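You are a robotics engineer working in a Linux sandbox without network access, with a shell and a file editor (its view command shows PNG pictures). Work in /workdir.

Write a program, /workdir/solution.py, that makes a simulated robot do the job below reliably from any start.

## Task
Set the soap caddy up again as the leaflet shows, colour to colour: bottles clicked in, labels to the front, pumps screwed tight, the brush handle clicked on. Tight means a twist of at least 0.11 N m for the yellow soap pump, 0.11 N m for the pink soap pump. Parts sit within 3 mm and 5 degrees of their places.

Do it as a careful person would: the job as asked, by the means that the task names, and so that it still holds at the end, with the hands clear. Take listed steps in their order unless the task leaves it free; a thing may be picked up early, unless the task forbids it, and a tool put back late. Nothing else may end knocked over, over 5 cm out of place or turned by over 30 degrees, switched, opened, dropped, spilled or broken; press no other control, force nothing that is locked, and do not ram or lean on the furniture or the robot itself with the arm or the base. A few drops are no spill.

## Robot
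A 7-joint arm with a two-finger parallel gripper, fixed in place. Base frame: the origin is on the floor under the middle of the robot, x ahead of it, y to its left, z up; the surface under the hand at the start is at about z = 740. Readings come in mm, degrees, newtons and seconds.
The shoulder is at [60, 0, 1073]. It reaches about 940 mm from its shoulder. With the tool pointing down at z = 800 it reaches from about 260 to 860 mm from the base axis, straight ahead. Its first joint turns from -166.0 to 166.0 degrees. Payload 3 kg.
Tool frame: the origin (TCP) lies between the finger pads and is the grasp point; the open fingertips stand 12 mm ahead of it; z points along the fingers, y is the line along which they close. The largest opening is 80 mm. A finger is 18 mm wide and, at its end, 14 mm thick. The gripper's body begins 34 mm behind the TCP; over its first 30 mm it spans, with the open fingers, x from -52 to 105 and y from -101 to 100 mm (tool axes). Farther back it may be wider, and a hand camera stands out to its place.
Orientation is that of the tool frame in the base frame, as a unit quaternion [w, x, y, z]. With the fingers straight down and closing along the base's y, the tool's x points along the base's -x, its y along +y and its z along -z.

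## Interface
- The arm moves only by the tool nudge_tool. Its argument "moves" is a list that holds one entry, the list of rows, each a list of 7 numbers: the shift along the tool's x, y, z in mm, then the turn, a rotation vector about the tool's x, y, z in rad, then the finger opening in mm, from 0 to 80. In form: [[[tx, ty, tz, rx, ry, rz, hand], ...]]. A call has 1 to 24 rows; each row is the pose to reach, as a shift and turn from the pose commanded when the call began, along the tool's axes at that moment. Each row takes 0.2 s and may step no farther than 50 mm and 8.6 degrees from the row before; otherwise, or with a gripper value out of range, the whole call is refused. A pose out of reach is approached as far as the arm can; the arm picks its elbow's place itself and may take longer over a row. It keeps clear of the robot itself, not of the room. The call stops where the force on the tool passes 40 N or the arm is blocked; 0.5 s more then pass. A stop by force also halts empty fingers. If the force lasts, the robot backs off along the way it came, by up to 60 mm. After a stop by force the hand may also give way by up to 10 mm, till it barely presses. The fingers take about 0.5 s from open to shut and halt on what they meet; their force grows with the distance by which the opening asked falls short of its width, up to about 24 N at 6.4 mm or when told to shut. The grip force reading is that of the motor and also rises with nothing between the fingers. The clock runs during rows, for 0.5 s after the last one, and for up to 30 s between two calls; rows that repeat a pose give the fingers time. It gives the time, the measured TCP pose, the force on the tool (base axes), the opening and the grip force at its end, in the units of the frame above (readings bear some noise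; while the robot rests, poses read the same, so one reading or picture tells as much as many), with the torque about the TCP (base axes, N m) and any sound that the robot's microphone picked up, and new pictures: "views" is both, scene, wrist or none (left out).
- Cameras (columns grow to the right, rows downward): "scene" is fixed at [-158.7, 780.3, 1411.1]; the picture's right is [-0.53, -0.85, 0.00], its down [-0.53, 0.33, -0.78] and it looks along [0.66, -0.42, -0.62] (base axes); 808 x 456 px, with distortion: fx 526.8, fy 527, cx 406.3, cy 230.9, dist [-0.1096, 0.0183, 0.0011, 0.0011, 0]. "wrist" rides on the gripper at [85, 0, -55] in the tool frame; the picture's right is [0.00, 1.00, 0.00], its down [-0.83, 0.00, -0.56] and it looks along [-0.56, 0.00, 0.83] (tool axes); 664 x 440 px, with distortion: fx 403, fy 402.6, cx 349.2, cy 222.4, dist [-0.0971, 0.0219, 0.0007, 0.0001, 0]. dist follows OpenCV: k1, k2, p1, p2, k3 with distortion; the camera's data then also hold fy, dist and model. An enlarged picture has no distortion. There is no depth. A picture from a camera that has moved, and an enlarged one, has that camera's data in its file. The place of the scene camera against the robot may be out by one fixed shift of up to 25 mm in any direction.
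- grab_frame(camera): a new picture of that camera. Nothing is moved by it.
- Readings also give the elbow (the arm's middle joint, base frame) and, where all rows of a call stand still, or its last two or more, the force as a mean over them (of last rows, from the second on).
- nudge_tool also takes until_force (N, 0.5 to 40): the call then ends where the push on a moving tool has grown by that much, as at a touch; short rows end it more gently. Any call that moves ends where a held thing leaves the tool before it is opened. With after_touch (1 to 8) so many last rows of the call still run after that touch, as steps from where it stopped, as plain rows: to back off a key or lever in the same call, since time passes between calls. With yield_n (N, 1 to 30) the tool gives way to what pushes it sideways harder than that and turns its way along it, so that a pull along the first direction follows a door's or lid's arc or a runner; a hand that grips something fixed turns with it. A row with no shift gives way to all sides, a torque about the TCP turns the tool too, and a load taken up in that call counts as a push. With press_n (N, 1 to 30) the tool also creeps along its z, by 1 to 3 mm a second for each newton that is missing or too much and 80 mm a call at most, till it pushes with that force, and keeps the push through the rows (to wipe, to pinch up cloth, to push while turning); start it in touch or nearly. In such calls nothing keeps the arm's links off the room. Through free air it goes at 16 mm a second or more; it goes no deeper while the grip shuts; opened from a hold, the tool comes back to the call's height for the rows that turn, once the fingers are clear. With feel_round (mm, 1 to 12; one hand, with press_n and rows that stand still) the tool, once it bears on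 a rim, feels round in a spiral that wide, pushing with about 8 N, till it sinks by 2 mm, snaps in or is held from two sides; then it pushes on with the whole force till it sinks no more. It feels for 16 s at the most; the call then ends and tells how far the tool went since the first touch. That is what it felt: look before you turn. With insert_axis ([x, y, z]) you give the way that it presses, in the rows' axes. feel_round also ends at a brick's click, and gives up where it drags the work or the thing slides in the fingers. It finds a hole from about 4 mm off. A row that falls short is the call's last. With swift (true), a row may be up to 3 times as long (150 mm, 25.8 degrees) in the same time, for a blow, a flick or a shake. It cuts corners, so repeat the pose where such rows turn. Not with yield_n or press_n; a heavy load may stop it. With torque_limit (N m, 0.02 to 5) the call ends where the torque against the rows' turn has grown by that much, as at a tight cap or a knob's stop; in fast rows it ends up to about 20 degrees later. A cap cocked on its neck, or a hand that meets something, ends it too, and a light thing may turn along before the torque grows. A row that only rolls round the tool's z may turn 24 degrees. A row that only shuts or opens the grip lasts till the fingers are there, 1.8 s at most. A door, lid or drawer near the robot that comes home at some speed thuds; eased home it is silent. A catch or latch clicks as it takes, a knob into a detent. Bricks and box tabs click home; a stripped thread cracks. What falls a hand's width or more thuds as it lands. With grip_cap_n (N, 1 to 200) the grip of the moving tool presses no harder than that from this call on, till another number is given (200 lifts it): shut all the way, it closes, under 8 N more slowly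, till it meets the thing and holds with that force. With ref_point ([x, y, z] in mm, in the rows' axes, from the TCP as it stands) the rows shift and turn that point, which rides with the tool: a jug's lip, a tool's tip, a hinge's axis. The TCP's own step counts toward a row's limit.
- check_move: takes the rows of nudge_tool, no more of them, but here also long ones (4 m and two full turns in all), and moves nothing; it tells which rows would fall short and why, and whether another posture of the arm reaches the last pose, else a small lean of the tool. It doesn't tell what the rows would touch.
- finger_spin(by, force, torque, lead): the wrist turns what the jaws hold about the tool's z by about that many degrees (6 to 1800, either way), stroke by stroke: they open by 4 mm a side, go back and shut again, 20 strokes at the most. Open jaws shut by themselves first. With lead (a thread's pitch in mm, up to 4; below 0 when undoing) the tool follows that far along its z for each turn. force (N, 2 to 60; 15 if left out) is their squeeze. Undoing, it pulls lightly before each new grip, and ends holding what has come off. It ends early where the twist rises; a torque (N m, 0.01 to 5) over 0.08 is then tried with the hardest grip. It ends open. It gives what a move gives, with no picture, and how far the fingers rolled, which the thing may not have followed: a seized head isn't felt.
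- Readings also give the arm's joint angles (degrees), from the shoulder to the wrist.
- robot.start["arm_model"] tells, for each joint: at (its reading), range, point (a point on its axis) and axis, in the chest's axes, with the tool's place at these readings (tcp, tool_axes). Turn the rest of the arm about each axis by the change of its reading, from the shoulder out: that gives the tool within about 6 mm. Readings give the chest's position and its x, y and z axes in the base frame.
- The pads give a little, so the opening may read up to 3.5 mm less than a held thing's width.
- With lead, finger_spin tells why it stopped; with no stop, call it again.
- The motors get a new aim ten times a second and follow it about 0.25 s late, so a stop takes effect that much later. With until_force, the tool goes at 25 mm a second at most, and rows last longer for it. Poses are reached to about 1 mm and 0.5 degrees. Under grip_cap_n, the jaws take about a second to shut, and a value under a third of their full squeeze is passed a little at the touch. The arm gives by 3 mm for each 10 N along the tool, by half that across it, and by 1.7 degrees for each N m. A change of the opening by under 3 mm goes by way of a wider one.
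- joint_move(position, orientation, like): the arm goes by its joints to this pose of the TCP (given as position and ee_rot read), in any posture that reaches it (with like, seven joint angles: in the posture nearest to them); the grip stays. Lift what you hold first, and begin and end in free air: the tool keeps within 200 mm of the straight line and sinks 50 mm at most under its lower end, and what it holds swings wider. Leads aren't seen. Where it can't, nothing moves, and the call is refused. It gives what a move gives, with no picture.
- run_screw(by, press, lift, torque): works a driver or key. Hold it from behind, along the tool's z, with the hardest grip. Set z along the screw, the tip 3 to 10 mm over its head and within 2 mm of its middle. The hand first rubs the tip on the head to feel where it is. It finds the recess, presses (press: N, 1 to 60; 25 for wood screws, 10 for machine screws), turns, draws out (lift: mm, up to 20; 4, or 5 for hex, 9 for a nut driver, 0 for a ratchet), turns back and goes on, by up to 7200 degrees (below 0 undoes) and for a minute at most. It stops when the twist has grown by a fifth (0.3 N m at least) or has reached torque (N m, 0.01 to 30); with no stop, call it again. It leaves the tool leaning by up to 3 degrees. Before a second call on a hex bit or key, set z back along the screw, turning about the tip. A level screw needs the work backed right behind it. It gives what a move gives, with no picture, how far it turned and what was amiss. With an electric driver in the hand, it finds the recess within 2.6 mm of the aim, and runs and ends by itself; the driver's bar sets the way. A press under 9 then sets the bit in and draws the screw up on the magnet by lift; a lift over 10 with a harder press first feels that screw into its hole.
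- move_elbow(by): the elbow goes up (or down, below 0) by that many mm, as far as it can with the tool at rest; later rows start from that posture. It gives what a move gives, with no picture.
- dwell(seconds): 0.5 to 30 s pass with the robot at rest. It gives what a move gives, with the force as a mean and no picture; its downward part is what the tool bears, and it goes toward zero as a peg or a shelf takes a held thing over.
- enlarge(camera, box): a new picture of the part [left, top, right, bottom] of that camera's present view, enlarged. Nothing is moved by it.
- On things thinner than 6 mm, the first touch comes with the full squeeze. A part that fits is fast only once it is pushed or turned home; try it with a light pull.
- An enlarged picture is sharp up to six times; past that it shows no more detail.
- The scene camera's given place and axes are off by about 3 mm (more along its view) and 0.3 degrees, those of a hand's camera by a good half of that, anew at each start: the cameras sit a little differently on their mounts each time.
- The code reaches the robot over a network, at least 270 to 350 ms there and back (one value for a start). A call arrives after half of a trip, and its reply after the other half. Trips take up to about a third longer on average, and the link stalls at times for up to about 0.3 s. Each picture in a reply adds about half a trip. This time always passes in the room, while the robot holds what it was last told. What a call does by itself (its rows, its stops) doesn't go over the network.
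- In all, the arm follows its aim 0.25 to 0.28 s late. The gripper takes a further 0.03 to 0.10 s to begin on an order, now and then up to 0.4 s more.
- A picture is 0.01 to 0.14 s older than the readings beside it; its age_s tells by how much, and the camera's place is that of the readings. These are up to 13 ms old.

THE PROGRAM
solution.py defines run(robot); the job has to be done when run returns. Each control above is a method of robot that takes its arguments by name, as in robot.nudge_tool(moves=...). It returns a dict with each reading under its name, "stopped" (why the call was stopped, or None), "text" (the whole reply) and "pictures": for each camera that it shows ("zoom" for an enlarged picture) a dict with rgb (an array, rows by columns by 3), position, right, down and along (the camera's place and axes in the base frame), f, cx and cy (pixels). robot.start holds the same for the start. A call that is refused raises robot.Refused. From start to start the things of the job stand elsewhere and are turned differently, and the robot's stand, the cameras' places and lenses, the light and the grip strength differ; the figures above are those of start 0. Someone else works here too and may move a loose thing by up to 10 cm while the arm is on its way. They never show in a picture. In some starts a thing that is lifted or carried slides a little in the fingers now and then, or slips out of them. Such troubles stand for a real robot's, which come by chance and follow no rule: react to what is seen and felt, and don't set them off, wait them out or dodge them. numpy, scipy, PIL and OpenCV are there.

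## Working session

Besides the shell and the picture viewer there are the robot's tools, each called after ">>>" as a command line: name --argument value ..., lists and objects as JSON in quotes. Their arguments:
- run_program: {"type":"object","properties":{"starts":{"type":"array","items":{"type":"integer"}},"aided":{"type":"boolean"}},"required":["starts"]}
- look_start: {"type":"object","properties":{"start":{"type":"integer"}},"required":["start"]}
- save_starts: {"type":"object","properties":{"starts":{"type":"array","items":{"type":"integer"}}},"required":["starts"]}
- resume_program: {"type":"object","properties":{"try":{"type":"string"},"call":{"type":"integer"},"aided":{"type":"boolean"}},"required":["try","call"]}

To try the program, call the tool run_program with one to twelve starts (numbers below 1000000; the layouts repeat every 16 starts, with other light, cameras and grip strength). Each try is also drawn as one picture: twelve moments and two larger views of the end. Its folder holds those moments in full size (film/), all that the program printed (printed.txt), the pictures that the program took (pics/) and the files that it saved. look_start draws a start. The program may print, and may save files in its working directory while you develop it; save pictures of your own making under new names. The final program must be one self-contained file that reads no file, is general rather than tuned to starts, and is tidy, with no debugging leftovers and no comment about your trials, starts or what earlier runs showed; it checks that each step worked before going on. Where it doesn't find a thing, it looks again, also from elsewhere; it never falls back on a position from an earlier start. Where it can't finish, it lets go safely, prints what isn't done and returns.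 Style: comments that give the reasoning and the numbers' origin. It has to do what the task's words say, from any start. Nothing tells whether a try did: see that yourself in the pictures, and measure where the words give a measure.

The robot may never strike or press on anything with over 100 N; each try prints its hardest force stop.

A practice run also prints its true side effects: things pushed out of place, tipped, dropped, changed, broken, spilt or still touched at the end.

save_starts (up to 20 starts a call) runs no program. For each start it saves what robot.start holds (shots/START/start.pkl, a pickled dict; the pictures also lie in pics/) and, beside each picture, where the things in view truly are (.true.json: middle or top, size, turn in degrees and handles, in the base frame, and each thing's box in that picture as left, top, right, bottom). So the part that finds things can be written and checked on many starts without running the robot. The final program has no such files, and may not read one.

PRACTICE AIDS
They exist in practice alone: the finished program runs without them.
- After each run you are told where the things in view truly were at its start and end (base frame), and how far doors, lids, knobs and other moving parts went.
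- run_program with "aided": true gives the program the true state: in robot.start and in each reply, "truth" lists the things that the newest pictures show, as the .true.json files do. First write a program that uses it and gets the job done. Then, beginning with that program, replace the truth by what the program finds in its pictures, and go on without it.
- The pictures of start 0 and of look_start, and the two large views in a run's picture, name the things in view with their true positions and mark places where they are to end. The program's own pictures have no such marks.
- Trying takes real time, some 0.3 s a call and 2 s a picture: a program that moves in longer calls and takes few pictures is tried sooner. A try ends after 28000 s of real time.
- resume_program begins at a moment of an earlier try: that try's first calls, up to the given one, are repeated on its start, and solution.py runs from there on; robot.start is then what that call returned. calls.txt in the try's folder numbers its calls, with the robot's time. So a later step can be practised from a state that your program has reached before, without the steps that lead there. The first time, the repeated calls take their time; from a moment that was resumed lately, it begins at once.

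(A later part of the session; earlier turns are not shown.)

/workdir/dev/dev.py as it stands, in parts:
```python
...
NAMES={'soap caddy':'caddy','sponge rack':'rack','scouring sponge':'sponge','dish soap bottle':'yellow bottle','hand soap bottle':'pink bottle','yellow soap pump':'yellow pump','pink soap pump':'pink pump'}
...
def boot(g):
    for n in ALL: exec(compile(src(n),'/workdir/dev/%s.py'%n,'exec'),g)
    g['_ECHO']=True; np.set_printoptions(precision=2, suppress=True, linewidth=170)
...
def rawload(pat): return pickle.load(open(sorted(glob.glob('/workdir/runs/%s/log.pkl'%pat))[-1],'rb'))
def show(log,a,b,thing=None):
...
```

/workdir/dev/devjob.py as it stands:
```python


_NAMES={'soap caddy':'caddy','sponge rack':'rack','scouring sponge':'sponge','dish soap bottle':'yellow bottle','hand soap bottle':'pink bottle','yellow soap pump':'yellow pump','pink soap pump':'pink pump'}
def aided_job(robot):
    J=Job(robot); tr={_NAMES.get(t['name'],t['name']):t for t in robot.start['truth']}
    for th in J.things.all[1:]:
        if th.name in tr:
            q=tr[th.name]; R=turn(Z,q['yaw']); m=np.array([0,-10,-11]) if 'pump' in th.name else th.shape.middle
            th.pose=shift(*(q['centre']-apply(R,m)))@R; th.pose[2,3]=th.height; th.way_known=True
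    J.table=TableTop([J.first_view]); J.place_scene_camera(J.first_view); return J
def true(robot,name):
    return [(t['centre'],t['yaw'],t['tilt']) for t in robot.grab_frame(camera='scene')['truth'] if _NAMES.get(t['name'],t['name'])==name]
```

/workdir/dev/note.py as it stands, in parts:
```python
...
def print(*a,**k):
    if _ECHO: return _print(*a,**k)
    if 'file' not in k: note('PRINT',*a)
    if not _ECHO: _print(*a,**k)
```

```bash
cd /workdir/dev; export OMP_NUM_THREADS=1 OPENBLAS_NUM_THREADS=1
cat >> dev.py <<'EOF'
def tt(log,a,b,*names):
    for i in range(a,min(b+1,len(log))):
        r=log[i][2]; q=[(NAMES.get(t['name'],t['name']),t['centre'],t['yaw'],t['tilt']) for t in r.get('truth') or [] if NAMES.get(t['name'],t['name']) in names]
        if q: _print(i,log[i][1].get('camera',''),str(q).replace('.0','').replace(', ',','))
EOF
cat > ../tmp/t11.py <<'EOF'
exec(open('/workdir/dev/dev.py').read()); boot(globals())
log=rawload('029_start4')
tt(log,200,350,'yellow pump','yellow bottle','pink pump','pink bottle'); show(log,252,257); print(log[348][2]['text'][:400] if 'text' in log[348][2] else log[348][2]); print(log[346][2]['joint angles'])
EOF
python ../tmp/t11.py | cut -c1-200
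```

```text
200 scene [('yellow bottle',[465,588,810],-97,0),('yellow pump',[620,340,811],-13,0),('pink bottle',[439,364,810],-97,0),('pink pump',[673,328,811],-13,0)]
201  [('yellow bottle',[465,588,810],-97,0),('yellow pump',[620,340,811],-13,0),('pink bottle',[439,364,810],-97,0),('pink pump',[673,328,811],-13,0)]
202 wrist [('yellow bottle',[465,588,810],-97,0),('yellow pump',[620,340,811],-13,0),('pink bottle',[439,364,810],-97,0),('pink pump',[673,328,811],-13,0)]
203  [('yellow bottle',[465,588,810],-97,0),('yellow pump',[620,340,811],-13,0),('pink bottle',[439,364,810],-97,0),('pink pump',[673,328,811],-13,0)]
204  [('yellow bottle',[465,588,810],-97,0),('yellow pump',[620,340,811],-13,0),('pink bottle',[439,364,810],-97,0),('pink pump',[673,328,811],-13,0)]
205  [('yellow bottle',[465,588,810],-97,0),('yellow pump',[620,340,890],-13,0),('pink bottle',[439,364,810],-97,0),('pink pump',[673,328,811],-13,0)]
206 wrist [('yellow bottle',[465,588,810],-97,0),('yellow pump',[620,340,890],-13,0),('pink bottle',[439,364,810],-97,0),('pink pump',[673,328,811],-13,0)]
207  [('yellow bottle',[465,588,810],-97,0),('yellow pump',[620,340,890],-13,0),('pink bottle',[439,364,810],-97,0),('pink pump',[673,328,811],-13,0)]
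208  [('yellow bottle',[465,588,810],-97,0),('yellow pump',[619,340,937],-13,0),('pink bottle',[439,364,810],-97,0),('pink pump',[673,328,811],-13,0)]
209  [('yellow bottle',[465,588,810],-97,0),('yellow pump',[476,585,938],83,1),('pink bottle',[439,364,810],-97,0),('pink pump',[673,328,811],-13,0)]
210 wrist [('yellow bottle',[465,588,810],-97,0),('yellow pump',[475,586,938],83,1),('pink bottle',[439,364,810],-97,0),('pink pump',[673,328,811],-13,0)]
211  [('yellow bottle',[465,588,810],-97,0),('yellow pump',[475,587,937],83,0),('pink bottle',[439,364,810],-97,0),('pink pump',[673,328,811],-13,0)]
212  [('yellow bottle',[465,588,810],-97,0),('yellow pump',[475,586,861],83,0),('pink bottle',[439,364,810],-97,0),('pink pump',[673,328,811],-13,0)]
213  [('yellow bottle',[465,588,810],-97,0),('yellow pump',[475,587,849],83,0),('pink bottle',[439,364,810],-97,0),('pink pump',[673,328,811],-13,0)]
214  [('yellow bottle',[465,588,810],-97,0),('yellow pump',[475,587,849],83,0),('pink bottle',[439,364,810],-97,0),('pink pump',[673,328,811],-13,0)]
215  [('yellow bottle',[465,588,810],-97,0),('yellow pump',[475,587,849],83,0),('pink bottle',[439,364,810],-97,0),('pink pump',[673,328,811],-13,0)]
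216 wrist [('yellow bottle',[465,588,810],-97,0),('yellow pump',[475,587,849],83,0),('pink bottle',[439,364,810],-97,0),('pink pump',[673,328,811],-13,0)]
217  [('yellow bottle',[465,588,810],-97,0),('yellow pump',[475,587,849],83,0),('pink bottle',[439,364,810],-97,0),('pink pump',[673,328,811],-13,0)]
218  [('yellow bottle',[465,588,810],-97,0),('yellow pump',[475,587,849],83,0),('pink bottle',[439,364,810],-97,0),('pink pump',[673,328,811],-13,0)]
219  [('yellow bottle',[465,588,810],-97,0),('yellow pump',[475,587,849],83,0),('pink bottle',[439,364,810],-97,0),('pink pump',[673,328,811],-13,0)]
220  [('yellow bottle',[465,588,810],-97,0),('yellow pump',[475,587,849],83,0),('pink bottle',[439,364,810],-97,0),('pink pump',[673,328,811],-13,0)]
221  [('yellow bottle',[465,588,810],-97,0),('yellow pump',[475,587,849],83,0),('pink bottle',[439,364,810],-97,0),('pink pump',[673,328,811],-13,0)]
222  [('yellow bottle',[465,588,810],-97,0),('yellow pump',[475,587,849],83,0),('pink bottle',[439,364,810],-97,0),('pink pump',[673,328,811],-13,0)]
223  [('yellow bottle',[465,588,810],-99,0),('yellow pump',[461,597,847],-157,0),('pink bottle',[439,364,810],-97,0),('pink pump',[673,328,811],-13,0)]
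224  [('yellow bottle',[465,588,810],-99,0),('yellow pump',[461,597,847],-157,0),('pink bottle',[439,364,810],-97,0),('pink pump',[673,328,811],-13,0)]
225  [('yellow bottle',[465,588,810],-99,0),('yellow pump',[461,597,847],-157,0),('pink bottle',[439,364,810],-97,0),('pink pump',[673,328,811],-13,0)]
226  [('yellow bottle',[465,588,810],-99,0),('yellow pump',[461,597,847],-157,0),('pink bottle',[439,364,810],-97,0),('pink pump',[673,328,811],-13,0)]
227  [('yellow bottle',[465,588,810],-99,0),('yellow pump',[461,597,847],-157,0),('pink bottle',[439,364,810],-97,0),('pink pump',[673,328,811],-13,0)]
228  [('yellow bottle',[465,588,810],-99,0),('yellow pump',[461,597,847],-157,0),('pink bottle',[439,364,810],-97,0),('pink pump',[673,328,811],-13,0)]
229  [('yellow bottle',[465,588,810],-99,0),('yellow pump',[461,597,847],-157,0),('pink bottle',[439,364,810],-97,0),('pink pump',[673,328,811],-13,0)]
230  [('yellow bottle',[465,588,810],-98,0),('yellow pump',[461,597,847],-157,0),('pink bottle',[439,364,810],-97,0),('pink pump',[673,328,811],-13,0)]
231  [('yellow bottle',[465,588,810],-99,0),('yellow pump',[469,579,845],23,0),('pink bottle',[439,364,810],-97,0),('pink pump',[673,328,811],-13,0)]
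232  [('yellow bottle',[465,588,810],-98,0),('yellow pump',[469,579,845],23,0),('pink bottle',[439,364,810],-97,0),('pink pump',[673,328,811],-13,0)]
233  [('yellow bottle',[465,588,810],-98,0),('yellow pump',[469,579,845],23,0),('pink bottle',[439,364,810],-97,0),('pink pump',[673,328,811],-13,0)]
234  [('yellow bottle',[465,588,810],-98,0),('yellow pump',[469,579,845],23,0),('pink bottle',[439,364,810],-97,0),('pink pump',[673,328,811],-13,0)]
235  [('yellow bottle',[465,588,810],-98,0),('yellow pump',[469,579,845],23,0),('pink bottle',[439,364,810],-97,0),('pink pump',[673,328,811],-13,0)]
236  [('yellow bottle',[465,588,810],-98,0),('yellow pump',[469,579,845],23,0),('pink bottle',[439,364,810],-97,0),('pink pump',[673,328,811],-13,0)]
237  [('yellow bottle',[465,588,810],-98,0),('yellow pump',[469,579,845],23,0),('pink bottle',[439,364,810],-97,0),('pink pump',[673,328,811],-13,0)]
238  [('yellow bottle',[465,588,810],-99,0),('yellow pump',[469,579,845],23,0),('pink bottle',[439,364,810],-97,0),('pink pump',[673,328,811],-13,0)]
239  [('yellow bottle',[465,588,810],-98,0),('yellow pump',[461,598,844],-157,0),('pink bottle',[439,364,810],-97,0),('pink pump',[673,328,811],-13,0)]
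240  [('yellow bottle',[465,588,810],-98,0),('yellow pump',[461,597,844],-157,0),('pink bottle',[439,364,810],-97,0),('pink pump',[673,328,811],-13,0)]
241  [('yellow bottle',[465,588,810],-98,0),('yellow pump',[461,597,844],-157,0),('pink bottle',[439,364,810],-97,0),('pink pump',[673,328,811],-13,0)]
242  [('yellow bottle',[465,588,810],-98,0),('yellow pump',[461,597,844],-157,0),('pink bottle',[439,364,810],-97,0),('pink pump',[673,328,811],-13,0)]
243  [('yellow bottle',[465,588,810],-98,0),('yellow pump',[461,597,844],-157,0),('pink bottle',[439,364,810],-97,0),('pink pump',[673,328,811],-13,0)]
244  [('yellow bottle',[465,588,810],-98,0),('yellow pump',[461,597,844],-157,0),('pink bottle',[439,364,810],-97,0),('pink pump',[673,328,811],-13,0)]
245  [('yellow bottle',[465,588,810],-98,0),('yellow pump',[461,597,844],-157,0),('pink bottle',[439,364,810],-97,0),('pink pump',[673,328,811],-13,0)]
246  [('yellow bottle',[465,588,810],-98,0),('yellow pump',[461,597,844],-157,0),('pink bottle',[439,364,810],-97,0),('pink pump',[673,328,811],-13,0)]
247  [('yellow bottle',[465,588,810],-98,0),('yellow pump',[469,578,842],23,0),('pink bottle',[439,364,810],-97,0),('pink pump',[673,328,811],-13,0)]
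248  [('yellow bottle',[465,588,810],-98,0),('yellow pump',[469,578,842],23,0),('pink bottle',[439,364,810],-97,0),('pink pump',[673,328,811],-13,0)]
249  [('yellow bottle',[465,588,810],-98,0),('yellow pump',[469,578,842],23,0),('pink bottle',[439,364,810],-97,0),('pink pump',[673,328,811],-13,0)]
250  [('yellow bottle',[465,588,810],-98,0),('yellow pump',[469,578,842],23,0),('pink bottle',[439,364,810],-97,0),('pink pump',[673,328,811],-13,0)]
251  [('yellow bottle',[465,588,810],-98,0),('yellow pump',[469,578,842],23,0),('pink bottle',[439,364,810],-97,0),('pink pump',[673,328,811],-13,0)]
252  [('yellow bottle',[465,588,810],-98,0),('yellow pump',[469,578,842],23,0),('pink bottle',[439,364,810],-97,0),('pink pump',[673,328,811],-13,0)]
253  [('yellow bottle',[465,588,810],-98,0),('yellow pump',[469,578,842],23,0),('pink bottle',[439,364,810],-97,0),('pink pump',[673,328,811],-13,0)]
254  [('yellow bottle',[465,588,810],-98,0),('yellow pump',[469,578,842],23,0),('pink bottle',[439,364,810],-97,0),('pink pump',[673,328,811],-13,0)]
255  [('yellow bottle',[465,588,810],-98,0),('yellow pump',[455,588,841],-88,0),('pink bottle',[439,364,810],-97,0),('pink pump',[673,328,811],-13,0)]
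256  [('yellow bottle',[465,588,810],-98,0),('yellow pump',[455,588,841],-88,0),('pink bottle',[439,364,810],-97,0),('pink pump',[673,328,811],-13,0)]
257  [('yellow bottle',[465,588,810],-99,0),('yellow pump',[455,588,841],-89,0),('pink bottle',[439,364,810],-97,0),('pink pump',[673,328,811],-13,0)]
258  [('yellow bottle',[465,588,810],-99,0),('yellow pump',[455,588,841],-90,0),('pink bottle',[439,364,810],-97,0),('pink pump',[673,328,811],-13,0)]
259  [('yellow bottle',[465,588,810],-99,0),('yellow pump',[455,588,841],-90,0),('pink bottle',[439,364,810],-97,0),('pink pump',[673,328,811],-13,0)]
260  [('yellow bottle',[465,588,810],-99,0),('yellow pump',[455,588,841],-90,0),('pink bottle',[439,364,810],-97,0),('pink pump',[673,328,811],-13,0)]
261  [('yellow bottle',[465,588,810],-99,0),('yellow pump',[455,588,841],-90,0),('pink bottle',[439,364,810],-97,0),('pink pump',[673,328,811],-13,0)]
262  [('yellow bottle',[465,588,810],-99,0),('yellow pump',[455,588,841],-90,0),('pink bottle',[439,364,810],-97,0),('pink pump',[673,328,811],-13,0)]
263  [('yellow bottle',[465,588,810],-99,0),('yellow pump',[455,588,841],-90,0),('pink bottle',[439,364,810],-97,0),('pink pump',[673,328,811],-13,0)]
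264  [('yellow bottle',[465,588,810],-99,0),('yellow pump',[455,588,841],-90,0),('pink bottle',[439,364,810],-97,0),('pink pump',[673,328,811],-13,0)]
265  [('yellow bottle',[465,588,810],-99,0),('yellow pump',[455,588,841],-90,0),('pink bottle',[439,364,810],-97,0),('pink pump',[673,328,811],-13,0)]
266  [('yellow bottle',[465,588,810],-99,0),('yellow pump',[455,588,841],-90,0),('pink bottle',[439,364,810],-97,0),('pink pump',[673,328,811],-13,0)]
267  [('yellow bottle',[465,588,810],-99,0),('yellow pump',[455,588,841],-90,0),('pink bottle',[439,364,810],-97,0),('pink pump',[673,328,811],-13,0)]
268 wrist [('yellow bottle',[465,588,810],-99,0),('yellow pump',[455,588,841],-90,0),('pink bottle',[439,364,810],-97,0),('pink pump',[673,328,811],-13,0)]
269  [('yellow bottle',[465,588,810],-99,0),('yellow pump',[455,588,841],-90,0),('pink bottle',[439,364,810],-97,0),('pink pump',[673,328,811],-13,0)]
270  [('yellow bottle',[465,588,810],-99,0),('yellow pump',[455,588,841],-90,0),('pink bottle',[439,364,810],-97,0),('pink pump',[673,328,811],-13,0)]
271  [('yellow bottle',[465,588,810],-99,0),('yellow pump',[455,588,841],-90,0),('pink bottle',[439,364,810],-97,0),('pink pump',[673,328,811],-13,0)]
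272  [('yellow bottle',[465,588,810],-99,0),('yellow pump',[455,588,841],-90,0),('pink bottle',[439,364,810],-97,0),('pink pump',[673,328,811],-13,0)]
273 wrist [('yellow bottle',[465,588,810],-99,0),('yellow pump',[455,588,841],-90,0),('pink bottle',[439,364,810],-97,0),('pink pump',[673,328,811],-13,0)]
274  [('yellow bottle',[465,588,810],-99,0),('yellow pump',[455,588,841],-90,0),('pink bottle',[439,364,810],-97,0),('pink pump',[673,328,811],-13,0)]
275  [('yellow bottle',[465,588,810],-99,0),('yellow pump',[455,588,841],-90,0),('pink bottle',[439,364,810],-97,0),('pink pump',[673,328,811],-13,0)]
276  [('yellow bottle',[465,588,810],-99,0),('yellow pump',[455,588,841],-90,0),('pink bottle',[439,364,810],-97,0),('pink pump',[673,328,811],-13,0)]
277 wrist [('yellow bottle',[465,588,810],-99,0),('yellow pump',[455,588,841],-90,0),('pink bottle',[439,364,810],-97,0),('pink pump',[673,328,811],-13,0)]
278 scene [('yellow bottle',[465,588,810],-99,0),('yellow pump',[455,588,841],-90,0),('pink bottle',[439,364,810],-97,0),('pink pump',[673,328,811],-13,0)]
279  [('yellow bottle',[465,588,810],-99,0),('yellow pump',[455,588,841],-90,0),('pink bottle',[439,364,810],-97,0),('pink pump',[673,328,811],-13,0)]
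280 wrist [('yellow bottle',[465,588,810],-99,0),('yellow pump',[455,588,841],-90,0),('pink bottle',[439,364,810],-97,0),('pink pump',[673,328,811],-13,0)]
281  [('yellow bottle',[465,588,810],-99,0),('yellow pump',[455,588,841],-90,0),('pink bottle',[439,364,810],-97,0),('pink pump',[673,328,811],-13,0)]
282  [('yellow bottle',[465,588,810],-99,0),('yellow pump',[455,588,841],-90,0),('pink bottle',[439,364,810],-97,0),('pink pump',[673,328,811],-13,0)]
283  [('yellow bottle',[465,588,810],-99,0),('yellow pump',[455,588,841],-90,0),('pink bottle',[439,364,810],-97,0),('pink pump',[673,327,891],-13,0)]
284 wrist [('yellow bottle',[465,588,810],-99,0),('yellow pump',[455,588,841],-90,0),('pink bottle',[439,364,810],-97,0),('pink pump',[673,328,891],-13,0)]
285  [('yellow bottle',[465,588,810],-99,0),('yellow pump',[455,588,841],-90,0),('pink bottle',[439,364,810],-97,0),('pink pump',[673,328,891],-13,0)]
286  [('yellow bottle',[465,588,810],-99,0),('yellow pump',[455,588,841],-90,0),('pink bottle',[439,364,810],-97,0),('pink pump',[673,328,937],-13,0)]
287  [('yellow bottle',[465,588,810],-99,0),('yellow pump',[455,588,841],-90,0),('pink bottle',[439,364,810],-97,0),('pink pump',[450,361,937],83,1)]
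288 wrist [('yellow bottle',[465,588,810],-99,0),('yellow pump',[455,588,841],-90,0),('pink bottle',[439,364,810],-97,0),('pink pump',[450,361,937],83,1)]
289  [('yellow bottle',[465,588,810],-99,0),('yellow pump',[455,588,841],-90,0),('pink bottle',[439,364,810],-97,0),('pink pump',[450,362,937],82,1)]
290  [('yellow bottle',[465,588,810],-99,0),('yellow pump',[455,588,841],-90,0),('pink bottle',[439,364,810],-97,0),('pink pump',[449,362,861],83,1)]
291  [('yellow bottle',[465,588,810],-99,0),('yellow pump',[455,588,841],-90,0),('pink bottle',[439,364,810],-97,0),('pink pump',[449,362,849],83,0)]
292  [('yellow bottle',[465,588,810],-99,0),('yellow pump',[455,588,841],-90,0),('pink bottle',[439,364,810],-97,0),('pink pump',[449,362,849],83,0)]
293  [('yellow bottle',[465,588,810],-99,0),('yellow pump',[455,588,841],-90,0),('pink bottle',[439,364,810],-97,0),('pink pump',[449,362,849],83,0)]
294 wrist [('yellow bottle',[465,588,810],-99,0),('yellow pump',[455,588,841],-90,0),('pink bottle',[439,364,810],-97,0),('pink pump',[449,362,849],83,0)]
295  [('yellow bottle',[465,588,810],-99,0),('yellow pump',[455,588,841],-90,0),('pink bottle',[439,364,810],-97,0),('pink pump',[449,362,849],83,0)]
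296  [('yellow bottle',[465,588,810],-99,0),('yellow pump',[455,588,841],-90,0),('pink bottle',[439,364,810],-97,0),('pink pump',[449,362,849],83,0)]
297  [('yellow bottle',[465,588,810],-99,0),('yellow pump',[455,588,841],-90,0),('pink bottle',[439,364,810],-97,0),('pink pump',[449,362,849],83,0)]
298  [('yellow bottle',[465,588,810],-99,0),('yellow pump',[455,588,841],-90,0),('pink bottle',[439,364,810],-97,0),('pink pump',[449,362,849],83,0)]
299  [('yellow bottle',[465,588,810],-99,0),('yellow pump',[455,588,841],-90,0),('pink bottle',[439,363,810],-97,0),('pink pump',[449,362,849],83,0)]
300  [('yellow bottle',[465,588,810],-99,0),('yellow pump',[455,588,841],-90,0),('pink bottle',[440,363,810],-98,1),('pink pump',[436,372,847],-157,1)]
301  [('yellow bottle',[465,588,810],-99,0),('yellow pump',[455,588,841],-90,0),('pink bottle',[439,363,810],-97,0),('pink pump',[438,373,847],-171,0)]
302  [('yellow bottle',[465,588,810],-99,0),('yellow pump',[455,588,841],-90,0),('pink bottle',[439,363,810],-97,0),('pink pump',[437,373,847],-171,0)]
303  [('yellow bottle',[465,588,810],-99,0),('yellow pump',[455,588,841],-90,0),('pink bottle',[439,363,810],-97,0),('pink pump',[437,373,847],-171,0)]
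304  [('yellow bottle',[465,588,810],-99,0),('yellow pump',[455,588,841],-90,0),('pink bottle',[439,363,810],-97,0),('pink pump',[437,373,847],-171,0)]
305  [('yellow bottle',[465,588,810],-99,0),('yellow pump',[455,588,841],-90,0),('pink bottle',[439,363,810],-97,0),('pink pump',[437,373,847],-171,0)]
306  [('yellow bottle',[465,588,810],-99,0),('yellow pump',[455,588,841],-90,0),('pink bottle',[439,363,810],-97,0),('pink pump',[437,373,847],-171,0)]
307  [('yellow bottle',[465,588,810],-99,0),('yellow pump',[455,588,841],-90,0),('pink bottle',[439,363,810],-97,0),('pink pump',[437,373,847],-171,0)]
308  [('yellow bottle',[465,588,810],-99,0),('yellow pump',[455,588,841],-90,0),('pink bottle',[439,363,810],-97,0),('pink pump',[438,373,847],-171,0)]
309  [('yellow bottle',[465,588,810],-99,0),('yellow pump',[455,588,841],-90,0),('pink bottle',[440,363,810],-98,0),('pink pump',[441,353,845],8,1)]
310  [('yellow bottle',[465,588,810],-99,0),('yellow pump',[455,588,841],-90,0),('pink bottle',[439,364,810],-98,0),('pink pump',[441,354,845],9,0)]
311  [('yellow bottle',[465,588,810],-99,0),('yellow pump',[455,588,841],-90,0),('pink bottle',[439,364,810],-98,0),('pink pump',[441,354,845],9,0)]
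312  [('yellow bottle',[465,588,810],-99,0),('yellow pump',[455,588,841],-90,0),('pink bottle',[439,364,810],-98,0),('pink pump',[441,354,845],9,0)]
313  [('yellow bottle',[465,588,810],-99,0),('yellow pump',[455,588,841],-90,0),('pink bottle',[439,364,810],-98,0),('pink pump',[441,354,845],9,0)]
314  [('yellow bottle',[465,588,810],-99,0),('yellow pump',[455,588,841],-90,0),('pink bottle',[439,364,810],-98,0),('pink pump',[441,354,845],9,0)]
315  [('yellow bottle',[465,588,810],-99,0),('yellow pump',[455,588,841],-90,0),('pink bottle',[439,364,810],-98,0),('pink pump',[441,354,845],9,0)]
316  [('yellow bottle',[465,588,810],-99,0),('yellow pump',[455,588,841],-90,0),('pink bottle',[439,364,810],-98,0),('pink pump',[441,354,845],9,0)]
317  [('yellow bottle',[465,588,810],-99,0),('yellow pump',[455,588,841],-90,0),('pink bottle',[440,363,810],-98,0),('pink pump',[438,373,844],-171,0)]
318  [('yellow bottle',[465,588,810],-99,0),('yellow pump',[455,588,841],-90,0),('pink bottle',[439,363,810],-97,0),('pink pump',[438,373,844],-171,0)]
319  [('yellow bottle',[465,588,810],-99,0),('yellow pump',[455,588,841],-90,0),('pink bottle',[439,363,810],-97,0),('pink pump',[438,373,844],-171,0)]
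320  [('yellow bottle',[465,588,810],-99,0),('yellow pump',[455,588,841],-90,0),('pink bottle',[439,363,810],-97,0),('pink pump',[438,373,844],-171,0)]
321  [('yellow bottle',[465,588,810],-99,0),('yellow pump',[455,588,841],-90,0),('pink bottle',[439,363,810],-97,0),('pink pump',[438,373,844],-171,0)]
322  [('yellow bottle',[465,588,810],-99,0),('yellow pump',[455,588,841],-90,0),('pink bottle',[439,363,810],-97,0),('pink pump',[438,373,844],-171,0)]
323  [('yellow bottle',[465,588,810],-99,0),('yellow pump',[455,588,841],-90,0),('pink bottle',[439,363,810],-97,0),('pink pump',[438,373,844],-171,0)]
324  [('yellow bottle',[465,588,810],-99,0),('yellow pump',[455,588,841],-90,0),('pink bottle',[439,363,810],-97,0),('pink pump',[438,373,844],-171,0)]
325  [('yellow bottle',[465,588,810],-99,0),('yellow pump',[455,588,841],-90,0),('pink bottle',[439,363,810],-99,0),('pink pump',[441,353,842],9,0)]
326  [('yellow bottle',[465,588,810],-99,0),('yellow pump',[455,588,841],-90,0),('pink bottle',[439,363,810],-98,0),('pink pump',[441,353,842],9,0)]
327  [('yellow bottle',[465,588,810],-99,0),('yellow pump',[455,588,841],-90,0),('pink bottle',[439,363,810],-98,0),('pink pump',[441,353,842],9,0)]
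328  [('yellow bottle',[465,588,810],-99,0),('yellow pump',[455,588,841],-90,0),('pink bottle',[439,363,810],-98,0),('pink pump',[441,353,842],9,0)]
329  [('yellow bottle',[465,588,810],-99,0),('yellow pump',[455,588,841],-90,0),('pink bottle',[439,363,810],-98,0),('pink pump',[441,353,842],9,0)]
330  [('yellow bottle',[465,588,810],-99,0),('yellow pump',[455,588,841],-90,0),('pink bottle',[439,363,810],-98,0),('pink pump',[441,353,842],9,0)]
331  [('yellow bottle',[465,588,810],-99,0),('yellow pump',[455,588,841],-90,0),('pink bottle',[439,363,810],-98,0),('pink pump',[441,353,842],9,0)]
332  [('yellow bottle',[465,588,810],-99,0),('yellow pump',[455,588,841],-90,0),('pink bottle',[440,363,810],-98,1),('pink pump',[442,353,842],9,1)]
333  [('yellow bottle',[465,588,810],-99,0),('yellow pump',[455,588,841],-90,0),('pink bottle',[440,363,810],-99,1),('pink pump',[430,362,842],-87,1)]
334  [('yellow bottle',[465,588,810],-99,0),('yellow pump',[455,588,841],-90,0),('pink bottle',[439,363,810],-99,1),('pink pump',[430,363,842],-87,1)]
335  [('yellow bottle',[465,588,810],-99,0),('yellow pump',[455,588,841],-90,0),('pink bottle',[439,363,810],-99,0),('pink pump',[429,363,842],-88,0)]
336  [('yellow bottle',[465,588,810],-99,0),('yellow pump',[455,588,841],-90,0),('pink bottle',[439,363,810],-99,0),('pink pump',[429,363,842],-88,0)]
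337  [('yellow bottle',[465,588,810],-99,0),('yellow pump',[455,588,841],-90,0),('pink bottle',[439,363,810],-99,0),('pink pump',[429,363,842],-88,0)]
338  [('yellow bottle',[465,588,810],-99,0),('yellow pump',[455,588,841],-90,0),('pink bottle',[439,363,810],-99,0),('pink pump',[429,363,842],-88,0)]
339  [('yellow bottle',[465,588,810],-99,0),('yellow pump',[455,588,841],-90,0),('pink bottle',[439,363,810],-99,0),('pink pump',[429,363,842],-88,0)]
340  [('yellow bottle',[465,588,810],-99,0),('yellow pump',[455,588,841],-90,0),('pink bottle',[439,363,810],-99,0),('pink pump',[429,363,842],-88,0)]
341  [('yellow bottle',[465,588,810],-99,0),('yellow pump',[455,588,841],-90,0),('pink bottle',[439,363,810],-99,1),('pink pump',[430,363,842],-89,1)]
342  [('yellow bottle',[465,588,810],-99,0),('yellow pump',[455,588,841],-90,0),('pink bottle',[440,363,810],-99,1),('pink pump',[430,363,842],-89,1)]
343  [('yellow bottle',[465,588,810],-99,0),('yellow pump',[455,588,841],-90,0),('pink bottle',[440,363,810],-99,1),('pink pump',[430,363,842],-89,1)]
344  [('yellow bottle',[465,588,810],-99,0),('yellow pump',[455,588,841],-90,0),('pink bottle',[439,363,810],-99,0),('pink pump',[430,363,842],-89,0)]
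345  [('yellow bottle',[465,588,810],-99,0),('yellow pump',[455,588,841],-90,0),('pink bottle',[439,363,810],-99,0),('pink pump',[429,363,841],-89,0)]
346  [('yellow bottle',[465,588,810],-99,0),('yellow pump',[455,588,841],-90,0),('pink bottle',[439,363,810],-99,0),('pink pump',[429,363,841],-89,0)]
347 wrist [('yellow bottle',[465,588,810],-99,0),('yellow pump',[455,588,841],-90,0),('pink bottle',[439,363,810],-99,0),('pink pump',[429,363,841],-89,0)]
348  [('yellow bottle',[465,588,810],-99,0),('yellow pump',[455,588,841],-90,0),('pink bottle',[439,363,810],-99,0),('pink pump',[429,363,841],-89,0)]
349  [('yellow bottle',[465,588,810],-99,0),('yellow pump',[455,588,841],-90,0),('pink bottle',[439,363,810],-99,0),('pink pump',[429,363,841],-89,0)]
350  [('yellow bottle',[465,588,810],-99,0),('yellow pump',[455,588,841],-90,0),('pink bottle',[439,363,810],-99,0),('pink pump',[429,363,841],-89,0)]
252 nudge 17x[0.1,0.0,-0.2,0.1,0.0,-77.4] g46  t542.4 p[464.7,587.4,941.9] y111.7 f[-0.3,0.1,-0.7] tq0.01 w46.2
253 nudge 15x[-0.2,-0.1,71.5,-0.0,-0.1,0.0] g46 {'until_': 3.5} t546.2 p[464.7,587.9,871.3] y111.7 f[0.5,0.5,-0.3] tq-0.01 w46.2
254 nudge 1x[0.0,0.0,0.0,0.0,0.0,0.0] g0  t547.5 p[464.7,587.9,871.5] y111.7 f[0.23,-0.02,0.08] tq0.00 w33.3
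255 nudge 12x[0.0,0.0,1.0,0.0,0.0,111.7] g0 {'torque': 0.15} t551.1 p[465.1,588.1,870.4] y0.3 f[1.0,0.6,0.5] tq-0.02 w33.3 STOP stopped in row 12: the torque grew by the amount asked; the commanded 
256 nudge 2x[0.0,0.0,0.0,0.0,0.0,0.6] g0  t552.4 p[465.2,588.0,870.4] y-0.0 f[1.3,-0.4,1.1] tq0.06 w33.3
257 nudge 2x[0.0,0.0,0.0,0.0,0.0,0.6] g0  t553.6 p[465.3,588.0,870.4] y-0.5 f[-0.3,-0.4,0.7] tq0.13 w33.3
t: 756.1
position: [439.9, 362.0, 1129.8]
ee_rot: [0.0, 0.011, 1.0, -0.003]
force: [1.0, -0.3, -0.2]
wrist_torque: [-0.04, 0.02, 0.0]
grip_width: 66.2
grip_force: 0.0
joint angles: [146.2, 20.5, -110.2, 116.0, 19.8, 72.6, 29.8]
elbow: [33.2, 111.0, 1379.3]
joints allow a turn about the tool's z of: [110.0, -240.0]
chest position: [-0.0, -0.0, 1073.1]
chest axes: [[1.0, 0.0, 0.0], [0.0, 1.0, 0.0], 
[114.5, 20.3, -71.6, 130.2, 26.5, 46.2, 26.4]
```

```bash
cd /workdir; ls dev runs | head -100; wc -l dev/*.py; cat dev/build.sh dev/buildx.sh
```

```text
dev:
C12.pkl
a_geom.py
b_things.py
brief.sh
build.sh
buildx.sh
c_arm.py
d_vision.py
dev.py
devfit.py
devjob.py
e1.py
e10.py
e11.py
e12.py
e13.py
e14.py
e15.py
e16.py
e2.py
e3.py
e4.py
e5.py
e6.py
e7.py
e8.py
e9.py
e_thing.py
ed.py
f1.py
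f2.py
f3.py
f4.py
f5.py
f_plan.py
g_job.py
h_work.py
lib0.py
lib1.py
note.py
ortho.py
rec.py
s1.py
shapes_dev.py
x1.py
x2.py

runs:
002_start8
003_start1
003_start17
003_start23
003_start7
004_start12
005_start8
006_start12
007_start12
008_start12
009_start12
010_start12
011_start12
012_start12
013_start12
014_start12
015_start12
016_start12
017_start12
018_start12
019_start12
020_start12
021_start12
022_start12
023_start12
024_start100
024_start101
024_start102
024_start103
024_start96
024_start97
024_start98
024_start99
025_start0
026_start0
027_start0
028_start0
029_start4
029_start7
   224 dev/a_geom.py
    82 dev/b_things.py
   247 dev/c_arm.py
   332 dev/d_vision.py
    62 dev/dev.py
    81 dev/devfit.py
    12 dev/devjob.py
    27 dev/e1.py
    11 dev/e10.py
    24 dev/e11.py
     8 dev/e12.py
    28 dev/e13.py
    13 dev/e14.py
    25 dev/e15.py
    14 dev/e16.py
    22 dev/e2.py
    33 dev/e3.py
    27 dev/e4.py
    26 dev/e5.py
    27 dev/e6.py
    10 dev/e7.py
     8 dev/e8.py
    20 dev/e9.py
    95 dev/e_thing.py
     9 dev/ed.py
     7 dev/f1.py
    13 dev/f2.py
     8 dev/f3.py
    19 dev/f4.py
    16 dev/f5.py
   159 dev/f_plan.py
   290 dev/g_job.py
   466 dev/h_work.py
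    63 dev/lib0.py
    17 dev/lib1.py
    11 dev/note.py
    18 dev/ortho.py
    26 dev/rec.py
    15 dev/s1.py
    30 dev/shapes_dev.py
    12 dev/x1.py
    15 dev/x2.py
  2652 total
cd /workdir/dev; cat a_geom.py b_things.py c_arm.py d_vision.py e_thing.py f_plan.py g_job.py h_work.py note.py rec.py > ../solution.py; python -m pyflakes ../solution.py 2>/dev/null; python -c "compile(open('../solution.py').read(),'s','exec')"
cd /workdir/dev; cat a_geom.py b_things.py c_arm.py d_vision.py e_thing.py f_plan.py g_job.py h_work.py devjob.py $1 note.py rec.py > ../solution.py; python -m pyflakes ../solution.py 2>/dev/null; python -c "compile(open('../solution.py').read(),'s','exec')"
```

```bash
cd /workdir/dev; cat a_geom.py b_things.py
```

```text
import collections
import functools
import heapq
import itertools
import re

import cv2
import numpy as np
from scipy.spatial import ConvexHull
from scipy.spatial.transform import Rotation

# ---------------------------------------------------------------------------
# Poses: 4 x 4 matrices, in mm and degrees
# ---------------------------------------------------------------------------

X, Y, Z = np.eye(3)
TABLE = 740.0


def shift(x=0.0, y=0.0, z=0.0):
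    T = np.eye(4)
    T[:3, 3] = x, y, z
    return T


def turn(axis, degrees):
    return twisted(np.r_[0, 0, 0, unit(axis) * np.radians(degrees)])


def unit(v):
    v = np.asarray(v, float)
    return v / np.maximum(np.linalg.norm(v, axis=-1, keepdims=True), 1e-9)


def inverse(T):
    return np.linalg.inv(T)


def apply(T, points):
    return np.asarray(points, float) @ T[:3, :3].T + T[:3, 3]


def rotvec(T):
    return Rotation.from_matrix(T[..., :3, :3]).as_rotvec()


def twisted(twist):
    """The pose made of a shift and a rotation vector (rad); many at once if given in rows."""
    twist = np.asarray(twist, float)
    rows = twist.reshape(-1, 6)
    T = np.tile(np.eye(4), (len(rows), 1, 1))
    T[:, :3, :3], T[:, :3, 3] = Rotation.from_rotvec(rows[:, 3:]).as_matrix(), rows[:, :3]
    return T.reshape(twist.shape[:-1] + (4, 4))


def gap(A, B):
    """How far two poses are apart: mm and degrees."""
    return np.linalg.norm(A[:3, 3] - B[:3, 3]), np.degrees(np.linalg.norm(rotvec(inverse(A) @ B)))


def twist_of(T):
    return np.concatenate([T[..., :3, 3], rotvec(T)], axis=-1)


def heading(v):
    return np.degrees(np.arctan2(v[1], v[0]))


def angle(u, v):
    return np.degrees(np.arccos(np.clip(unit(u) @ unit(v), -1, 1)))


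def wrap(degrees):
    return (degrees + 180) % 360 - 180


def about(point, T):
    """The turn T, made about a point."""
    return shift(*point) @ T @ shift(*-np.asarray(point, float))


def swing(u, v):
    """The smallest turn that takes direction u into v."""
    axis = np.cross(u, v)
    if np.linalg.norm(axis) < 1e-9:
        axis = np.cross(u, [0.6, 0.64, 0.48])
    return turn(axis, angle(u, v))


# ---------------------------------------------------------------------------
# Shapes: unions of convex pieces, used both for seeing and for keeping clear
# ---------------------------------------------------------------------------

def block(xs, ys, zs, rounding=0.0):
    corners = np.array(list(itertools.product(xs, ys, zs)), float)
    if not rounding:
        return corners
    outward = np.sign(corners - corners.mean(0))
    octant = unit([p for p in itertools.product(range(4), repeat=3) if sum(p) == 3])
    return np.vstack([c + rounding * s * (octant - 1) for c, s in zip(corners, outward)])


def lathe(*profile, sides=24, at=(0, 0)):
    """A round piece from (radius, height) pairs."""
    a = np.arange(sides) * 2 * np.pi / sides
    return np.vstack([np.c_[at[0] + r * np.cos(a), at[1] + r * np.sin(a), np.full(sides, z)] for r, z in profile])


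def rod(a, b, radius):
    a, b = np.asarray(a, float), np.asarray(b, float)
    return apply(shift(*a) @ swing(Z, unit(b - a)), lathe((radius, 0), (radius, np.linalg.norm(b - a)), sides=12))


def wall(outline, section):
    """The mitred pieces of a closed wall; the section holds (outward offset, height) pairs."""
    outline = np.asarray(outline, float)
    along = unit(np.roll(outline, -1, 0) - outline)
    out = np.c_[along[:, 1], -along[:, 0]]
    before = np.roll(out, 1, 0)
    mitre = (out + before) / (1 + (out * before).sum(1, keepdims=True))
    ribs = [np.array([[*(p + d * m), z] for d, z in section]) for p, m in zip(outline, mitre)]
    return [np.vstack([ribs[i - 1], ribs[i]]) for i in range(len(ribs))]


def oblong(x, half_x, half_y):
    return [(x - half_x, -half_y), (x + half_x, -half_y), (x + half_x, half_y), (x - half_x, half_y)]


class Solid:
    """A union of convex pieces, each given by its corner points and kept as the planes of its faces."""

    def __init__(self, pieces):
        self.hulls = [ConvexHull(corners) for corners in pieces]
        planes = [h.equations[np.unique(h.equations.round(3), axis=0, return_index=True)[1]] for h in self.hulls]
        self.planes = np.vstack(planes).astype(np.float32)
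        self.first = np.cumsum([0] + [len(p) for p in planes[:-1]])
        self.corners = np.vstack(pieces)
        self.middle = (self.corners.min(0) + self.corners.max(0)) / 2
        self.radius = np.linalg.norm(self.corners - self.middle, axis=1).max()

    def heights(self, points):
        return points.astype(np.float32) @ self.planes[:, :3].T + self.planes[:, 3]

    def distance(self, points):
        """Signed distance of points (shape's frame) from the skin; somewhat too small off corners."""
        return np.concatenate([np.maximum.reduceat(self.heights(points[i:i + 4000]), self.first, axis=1).min(1)
                               for i in range(0, len(points), 4000)] or [np.zeros(0)])

    def hides(self, points, eye, grow=-0.15):
        """Whether the shape, grown by so many mm, stands between each point and the eye."""
        hidden = np.zeros(len(points), bool)
        rays = unit(points - eye)
        near = np.linalg.norm(np.cross(rays, self.middle - eye), axis=1) < self.radius + grow + 1
        if near.any():
            a, b = self.heights(points[near]) - grow, self.heights(eye[None]) - grow
            with np.errstate(divide='ignore', invalid='ignore'):
                cut = a / (a - b)
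            enter = np.maximum.reduceat(np.where(a > 0, np.where(b > 0, 2, cut), 0), self.first, axis=1)
            leave = np.minimum.reduceat(np.where((b > 0) & (a <= 0), cut, 1), self.first, axis=1)
            hidden[near] = (enter < leave).any(1)
        return hidden


class Shape(Solid):
    """A solid made of (corner points, colour) pairs, with points along its edges and over its skin."""

    def __init__(self, pieces, spacing=3.0):
        super().__init__([corners for corners, _ in pieces])
        self.colours = np.array([colour for _, colour in pieces])
        skin = np.vstack([self._skin(hull, spacing * 1.3, k) for k, hull in enumerate(self.hulls)])
        skin = skin[self.distance(skin[:, :3] + 0.2 * skin[:, 3:6]) > 0]
        self.skin, self.skin_normal, self.skin_colour = skin[:, :3], skin[:, 3:6], self.colours[skin[:, 6].astype(int)]
        edges = np.vstack([self._edges(hull, spacing, k) for k, hull in enumerate(self.hulls)])
        p, n0, n1 = edges[:, :3], edges[:, 6:9], edges[:, 9:12]

        def in_other(points, depth=0.0):
            inside = np.maximum.reduceat(self.heights(points), self.first, axis=1) < -depth
            inside[np.arange(len(points)), edges[:, 13].astype(int)] = False
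            return inside.any(1)

        # Where another piece buries the edge, or carries one of its faces on, there is no edge to see.
        keep = ~in_other(p, 0.1)
        for n, other in ((n0, n1), (n1, n0)):
            past = p + 0.3 * unit(other - n * (n * other).sum(1)[:, None])
            keep &= ~in_other(past - 0.1 * n) | in_other(past + 0.1 * n)
        edges = edges[keep]
        self.edge, self.edge_along, self.edge_n0, self.edge_n1 = (edges[:, i:i + 3] for i in (0, 3, 6, 9))
        self.edge_length = edges[:, 12]
        self.edge_sharp = (self.edge_n0 * self.edge_n1).sum(1) < np.cos(np.radians(52))
        self.cloud = np.vstack([self.skin, self.edge[self.edge_sharp]])

    @staticmethod
    def _edges(hull, spacing, k):
        rows = []
        normals = hull.equations[:, :3]
        for i, (face, neighbours) in enumerate(zip(hull.simplices, hull.neighbors)):
            for corner, j in enumerate(neighbours):
                if j > i and normals[i] @ normals[j] < 0.9995:
                    a, b = hull.points[face[corner - 1]], hull.points[face[corner - 2]]
                    length = np.linalg.norm(b - a)
                    n = max(1, round(length / spacing))
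                    rest = np.r_[(b - a) / length, normals[i], normals[j], length / n, k]
                    rows.append(np.c_[a + (np.arange(n)[:, None] + 0.5) / n * (b - a), np.tile(rest, (n, 1))])
        return np.vstack(rows)

    @staticmethod
    def _skin(hull, spacing, k):
        """Evenly scattered points (an additive low-discrepancy sequence) with their normals."""
        a, b, c = hull.points[hull.simplices].transpose(1, 0, 2)
        area = np.cumsum(np.linalg.norm(np.cross(b - a, c - a), axis=1) / 2)
        n = max(12, int(area[-1] / spacing ** 2))
        face = np.searchsorted(area, (np.arange(n) + 0.5) / n * area[-1])
        u, v = (np.arange(n)[:, None] * [0.754878, 0.569840] % 1).T[:, :, None]
        u = np.sqrt(u)
        return np.c_[a[face] + u * (b - a)[face] + u * v * (c - b)[face], hull.equations[face, :3], np.full(n, k)]

    def outline(self, eye):
        """The edge points seen from the eye: their indices, and which of them are on a silhouette."""
        to_eye = unit(eye - self.edge)
        f0, f1 = (self.edge_n0 * to_eye).sum(1), (self.edge_n1 * to_eye).sum(1)
        rim = (f0 > 0) != (f1 > 0)
        seen = np.flatnonzero(rim | (self.edge_sharp & (f0 > 0)))
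        seen = seen[~self.hides(self.edge[seen] + 0.4 * to_eye[seen], eye)]
        return seen, rim[seen]


# ---------------------------------------------------------------------------
# The things, as measured in pictures. Each has its origin in the middle of its
# foot and z up; its front (colour strips, label, spout, purple side) is at -y.
# ---------------------------------------------------------------------------

GREY, WOOD, BRISTLE, YELLOW, PINK, PURPLE, DARK, BLUE, UNKNOWN = range(9)
FLOOR = 14.0                                   # the caddy's floor, on which all parts stand
SOCKET = {YELLOW: -113.0, PINK: 113.0}         # places along the caddy
TRAY, CUP = -31.0, 50.0
RACK_PLATE = 4.0
SHELF = 82.0                                   # the drying stand's top, on which the collars rest
STAND_HOLES = (-55.0, 0.0, 55.0)
LEVELS = TABLE + np.array([0, FLOOR, FLOOR + RACK_PLATE])
COLLAR_LOOSE, COLLAR_TIGHT = 106.0, 98.0       # a pump's collar over its bottle's foot
STUD_SEAT = 36.0                               # the handle's foot over the brush head's


def painted(colour, *pieces):
    return [(piece, colour) for piece in pieces]


def caddy_pieces():
    def rim(outline, thickness, top, chamfer):
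        return wall(outline, [(0, FLOOR - 1), (thickness, FLOOR - 1), (thickness, top), (chamfer, top),
                              (0, top - chamfer)])

    pieces = painted(GREY, block((-155, 155), (-50, 50), (2, FLOOR), 1.8), *rim(oblong(TRAY, 39, 23), 5, 22, 2),
                     *rim(lathe((22.2, 0), at=(CUP, 0))[:, :2], 4, 34, 2))
    for colour, x in SOCKET.items():
        pieces += painted(GREY, *rim(oblong(x, 28, 28), 6, 40, 3.3))
        pieces += painted(colour, block((x - 22, x + 22), (-22, 22), (FLOOR - 1, FLOOR + 0.3)),
                          block((x - 30, x + 30), (-50.3, -49), (4, 12)))
    return pieces


def stand_pieces():
    return painted(WOOD, block((-85, 85), (-35, 35), (0, 7.5), 1.5), block((-85, 85), (-25, 25), (74.3, SHELF)),
                   block((-85, -77.2), (-25, 25), (7, 75)), block((77.2, 85), (-25, 25), (7, 75)))


def leaflet_pieces():
    return painted(GREY, apply(turn(X, -29.5), block((-211, 211), (0, 3), (0, 304))),
                   block((-211, 211), (0, 190), (0, 3)))


def rack_pieces():
    pieces = [block((-37.5, 37.5), (-21.8, 21.8), (0, 3.6), 1)]
    for side in (-1, 1):
        pieces.append(rod((-28.5, side * 20.5, 43.5), (28.5, side * 20.5, 43.5), 2))
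        for end in (-1, 1):
            knee = (end * 30, side * 17, 33.6)
            pieces += [rod((end * 30, side * 17, 3), knee, 2), rod(knee, (end * 28.5, side * 20.5, 43.5), 2)]
    return painted(GREY, *pieces)


def sponge_pieces():
    return [(block((-37, 37), (-13.5, 6.6), (0, 56), 3.5), PURPLE), (block((-37, 37), (6.6, 13.7), (0, 56), 2.4), DARK)]


def head_pieces():
    return [(lathe((20.7, 0), (17.4, 20)), BRISTLE), (lathe((21, 20), (21, 30.4), (8, 36), sides=32), WOOD),
            (lathe((4.5, 35), (4.5, 45.5), (3, 47), sides=16), GREY)]


def bottle_pieces(colour):
    return painted(colour, block((-27, 27), (-27, 27), (0, 93.4), 5), lathe((15, 93), (12.3, 99)),
                   lathe((12.3, 94), (12.3, 112))) + [(block((-22, 22), (-27.3, -26), (36, 76)), GREY)]


def pump_pieces(colour):
    """The origin is at the collar's lower rim."""
    return [(lathe((17, 0), (17, 17.9), (13.5, 20.8), sides=32), colour)] + painted(
        GREY, lathe((4, 20), (4, 36), sides=16), lathe((11.4, 35), (11.4, 46), (6.9, 47.8)),
        rod((0, -8, 42.6), (0, -29.3, 42.6), 2.6), rod((0, -29.3, 42.6), (0, -35.1, 36.1), 2.6),
        lathe((2.9, -70), (2.9, 1), sides=12))


def handle_pieces():
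    return [(lathe((9.7, 0), (9.7, 13.5)), GREY),
            (lathe((10.1, 13.5), (11.5, 50), (12.6, 100), (12.2, 108.6), (7.8, 116)), WOOD)]
```

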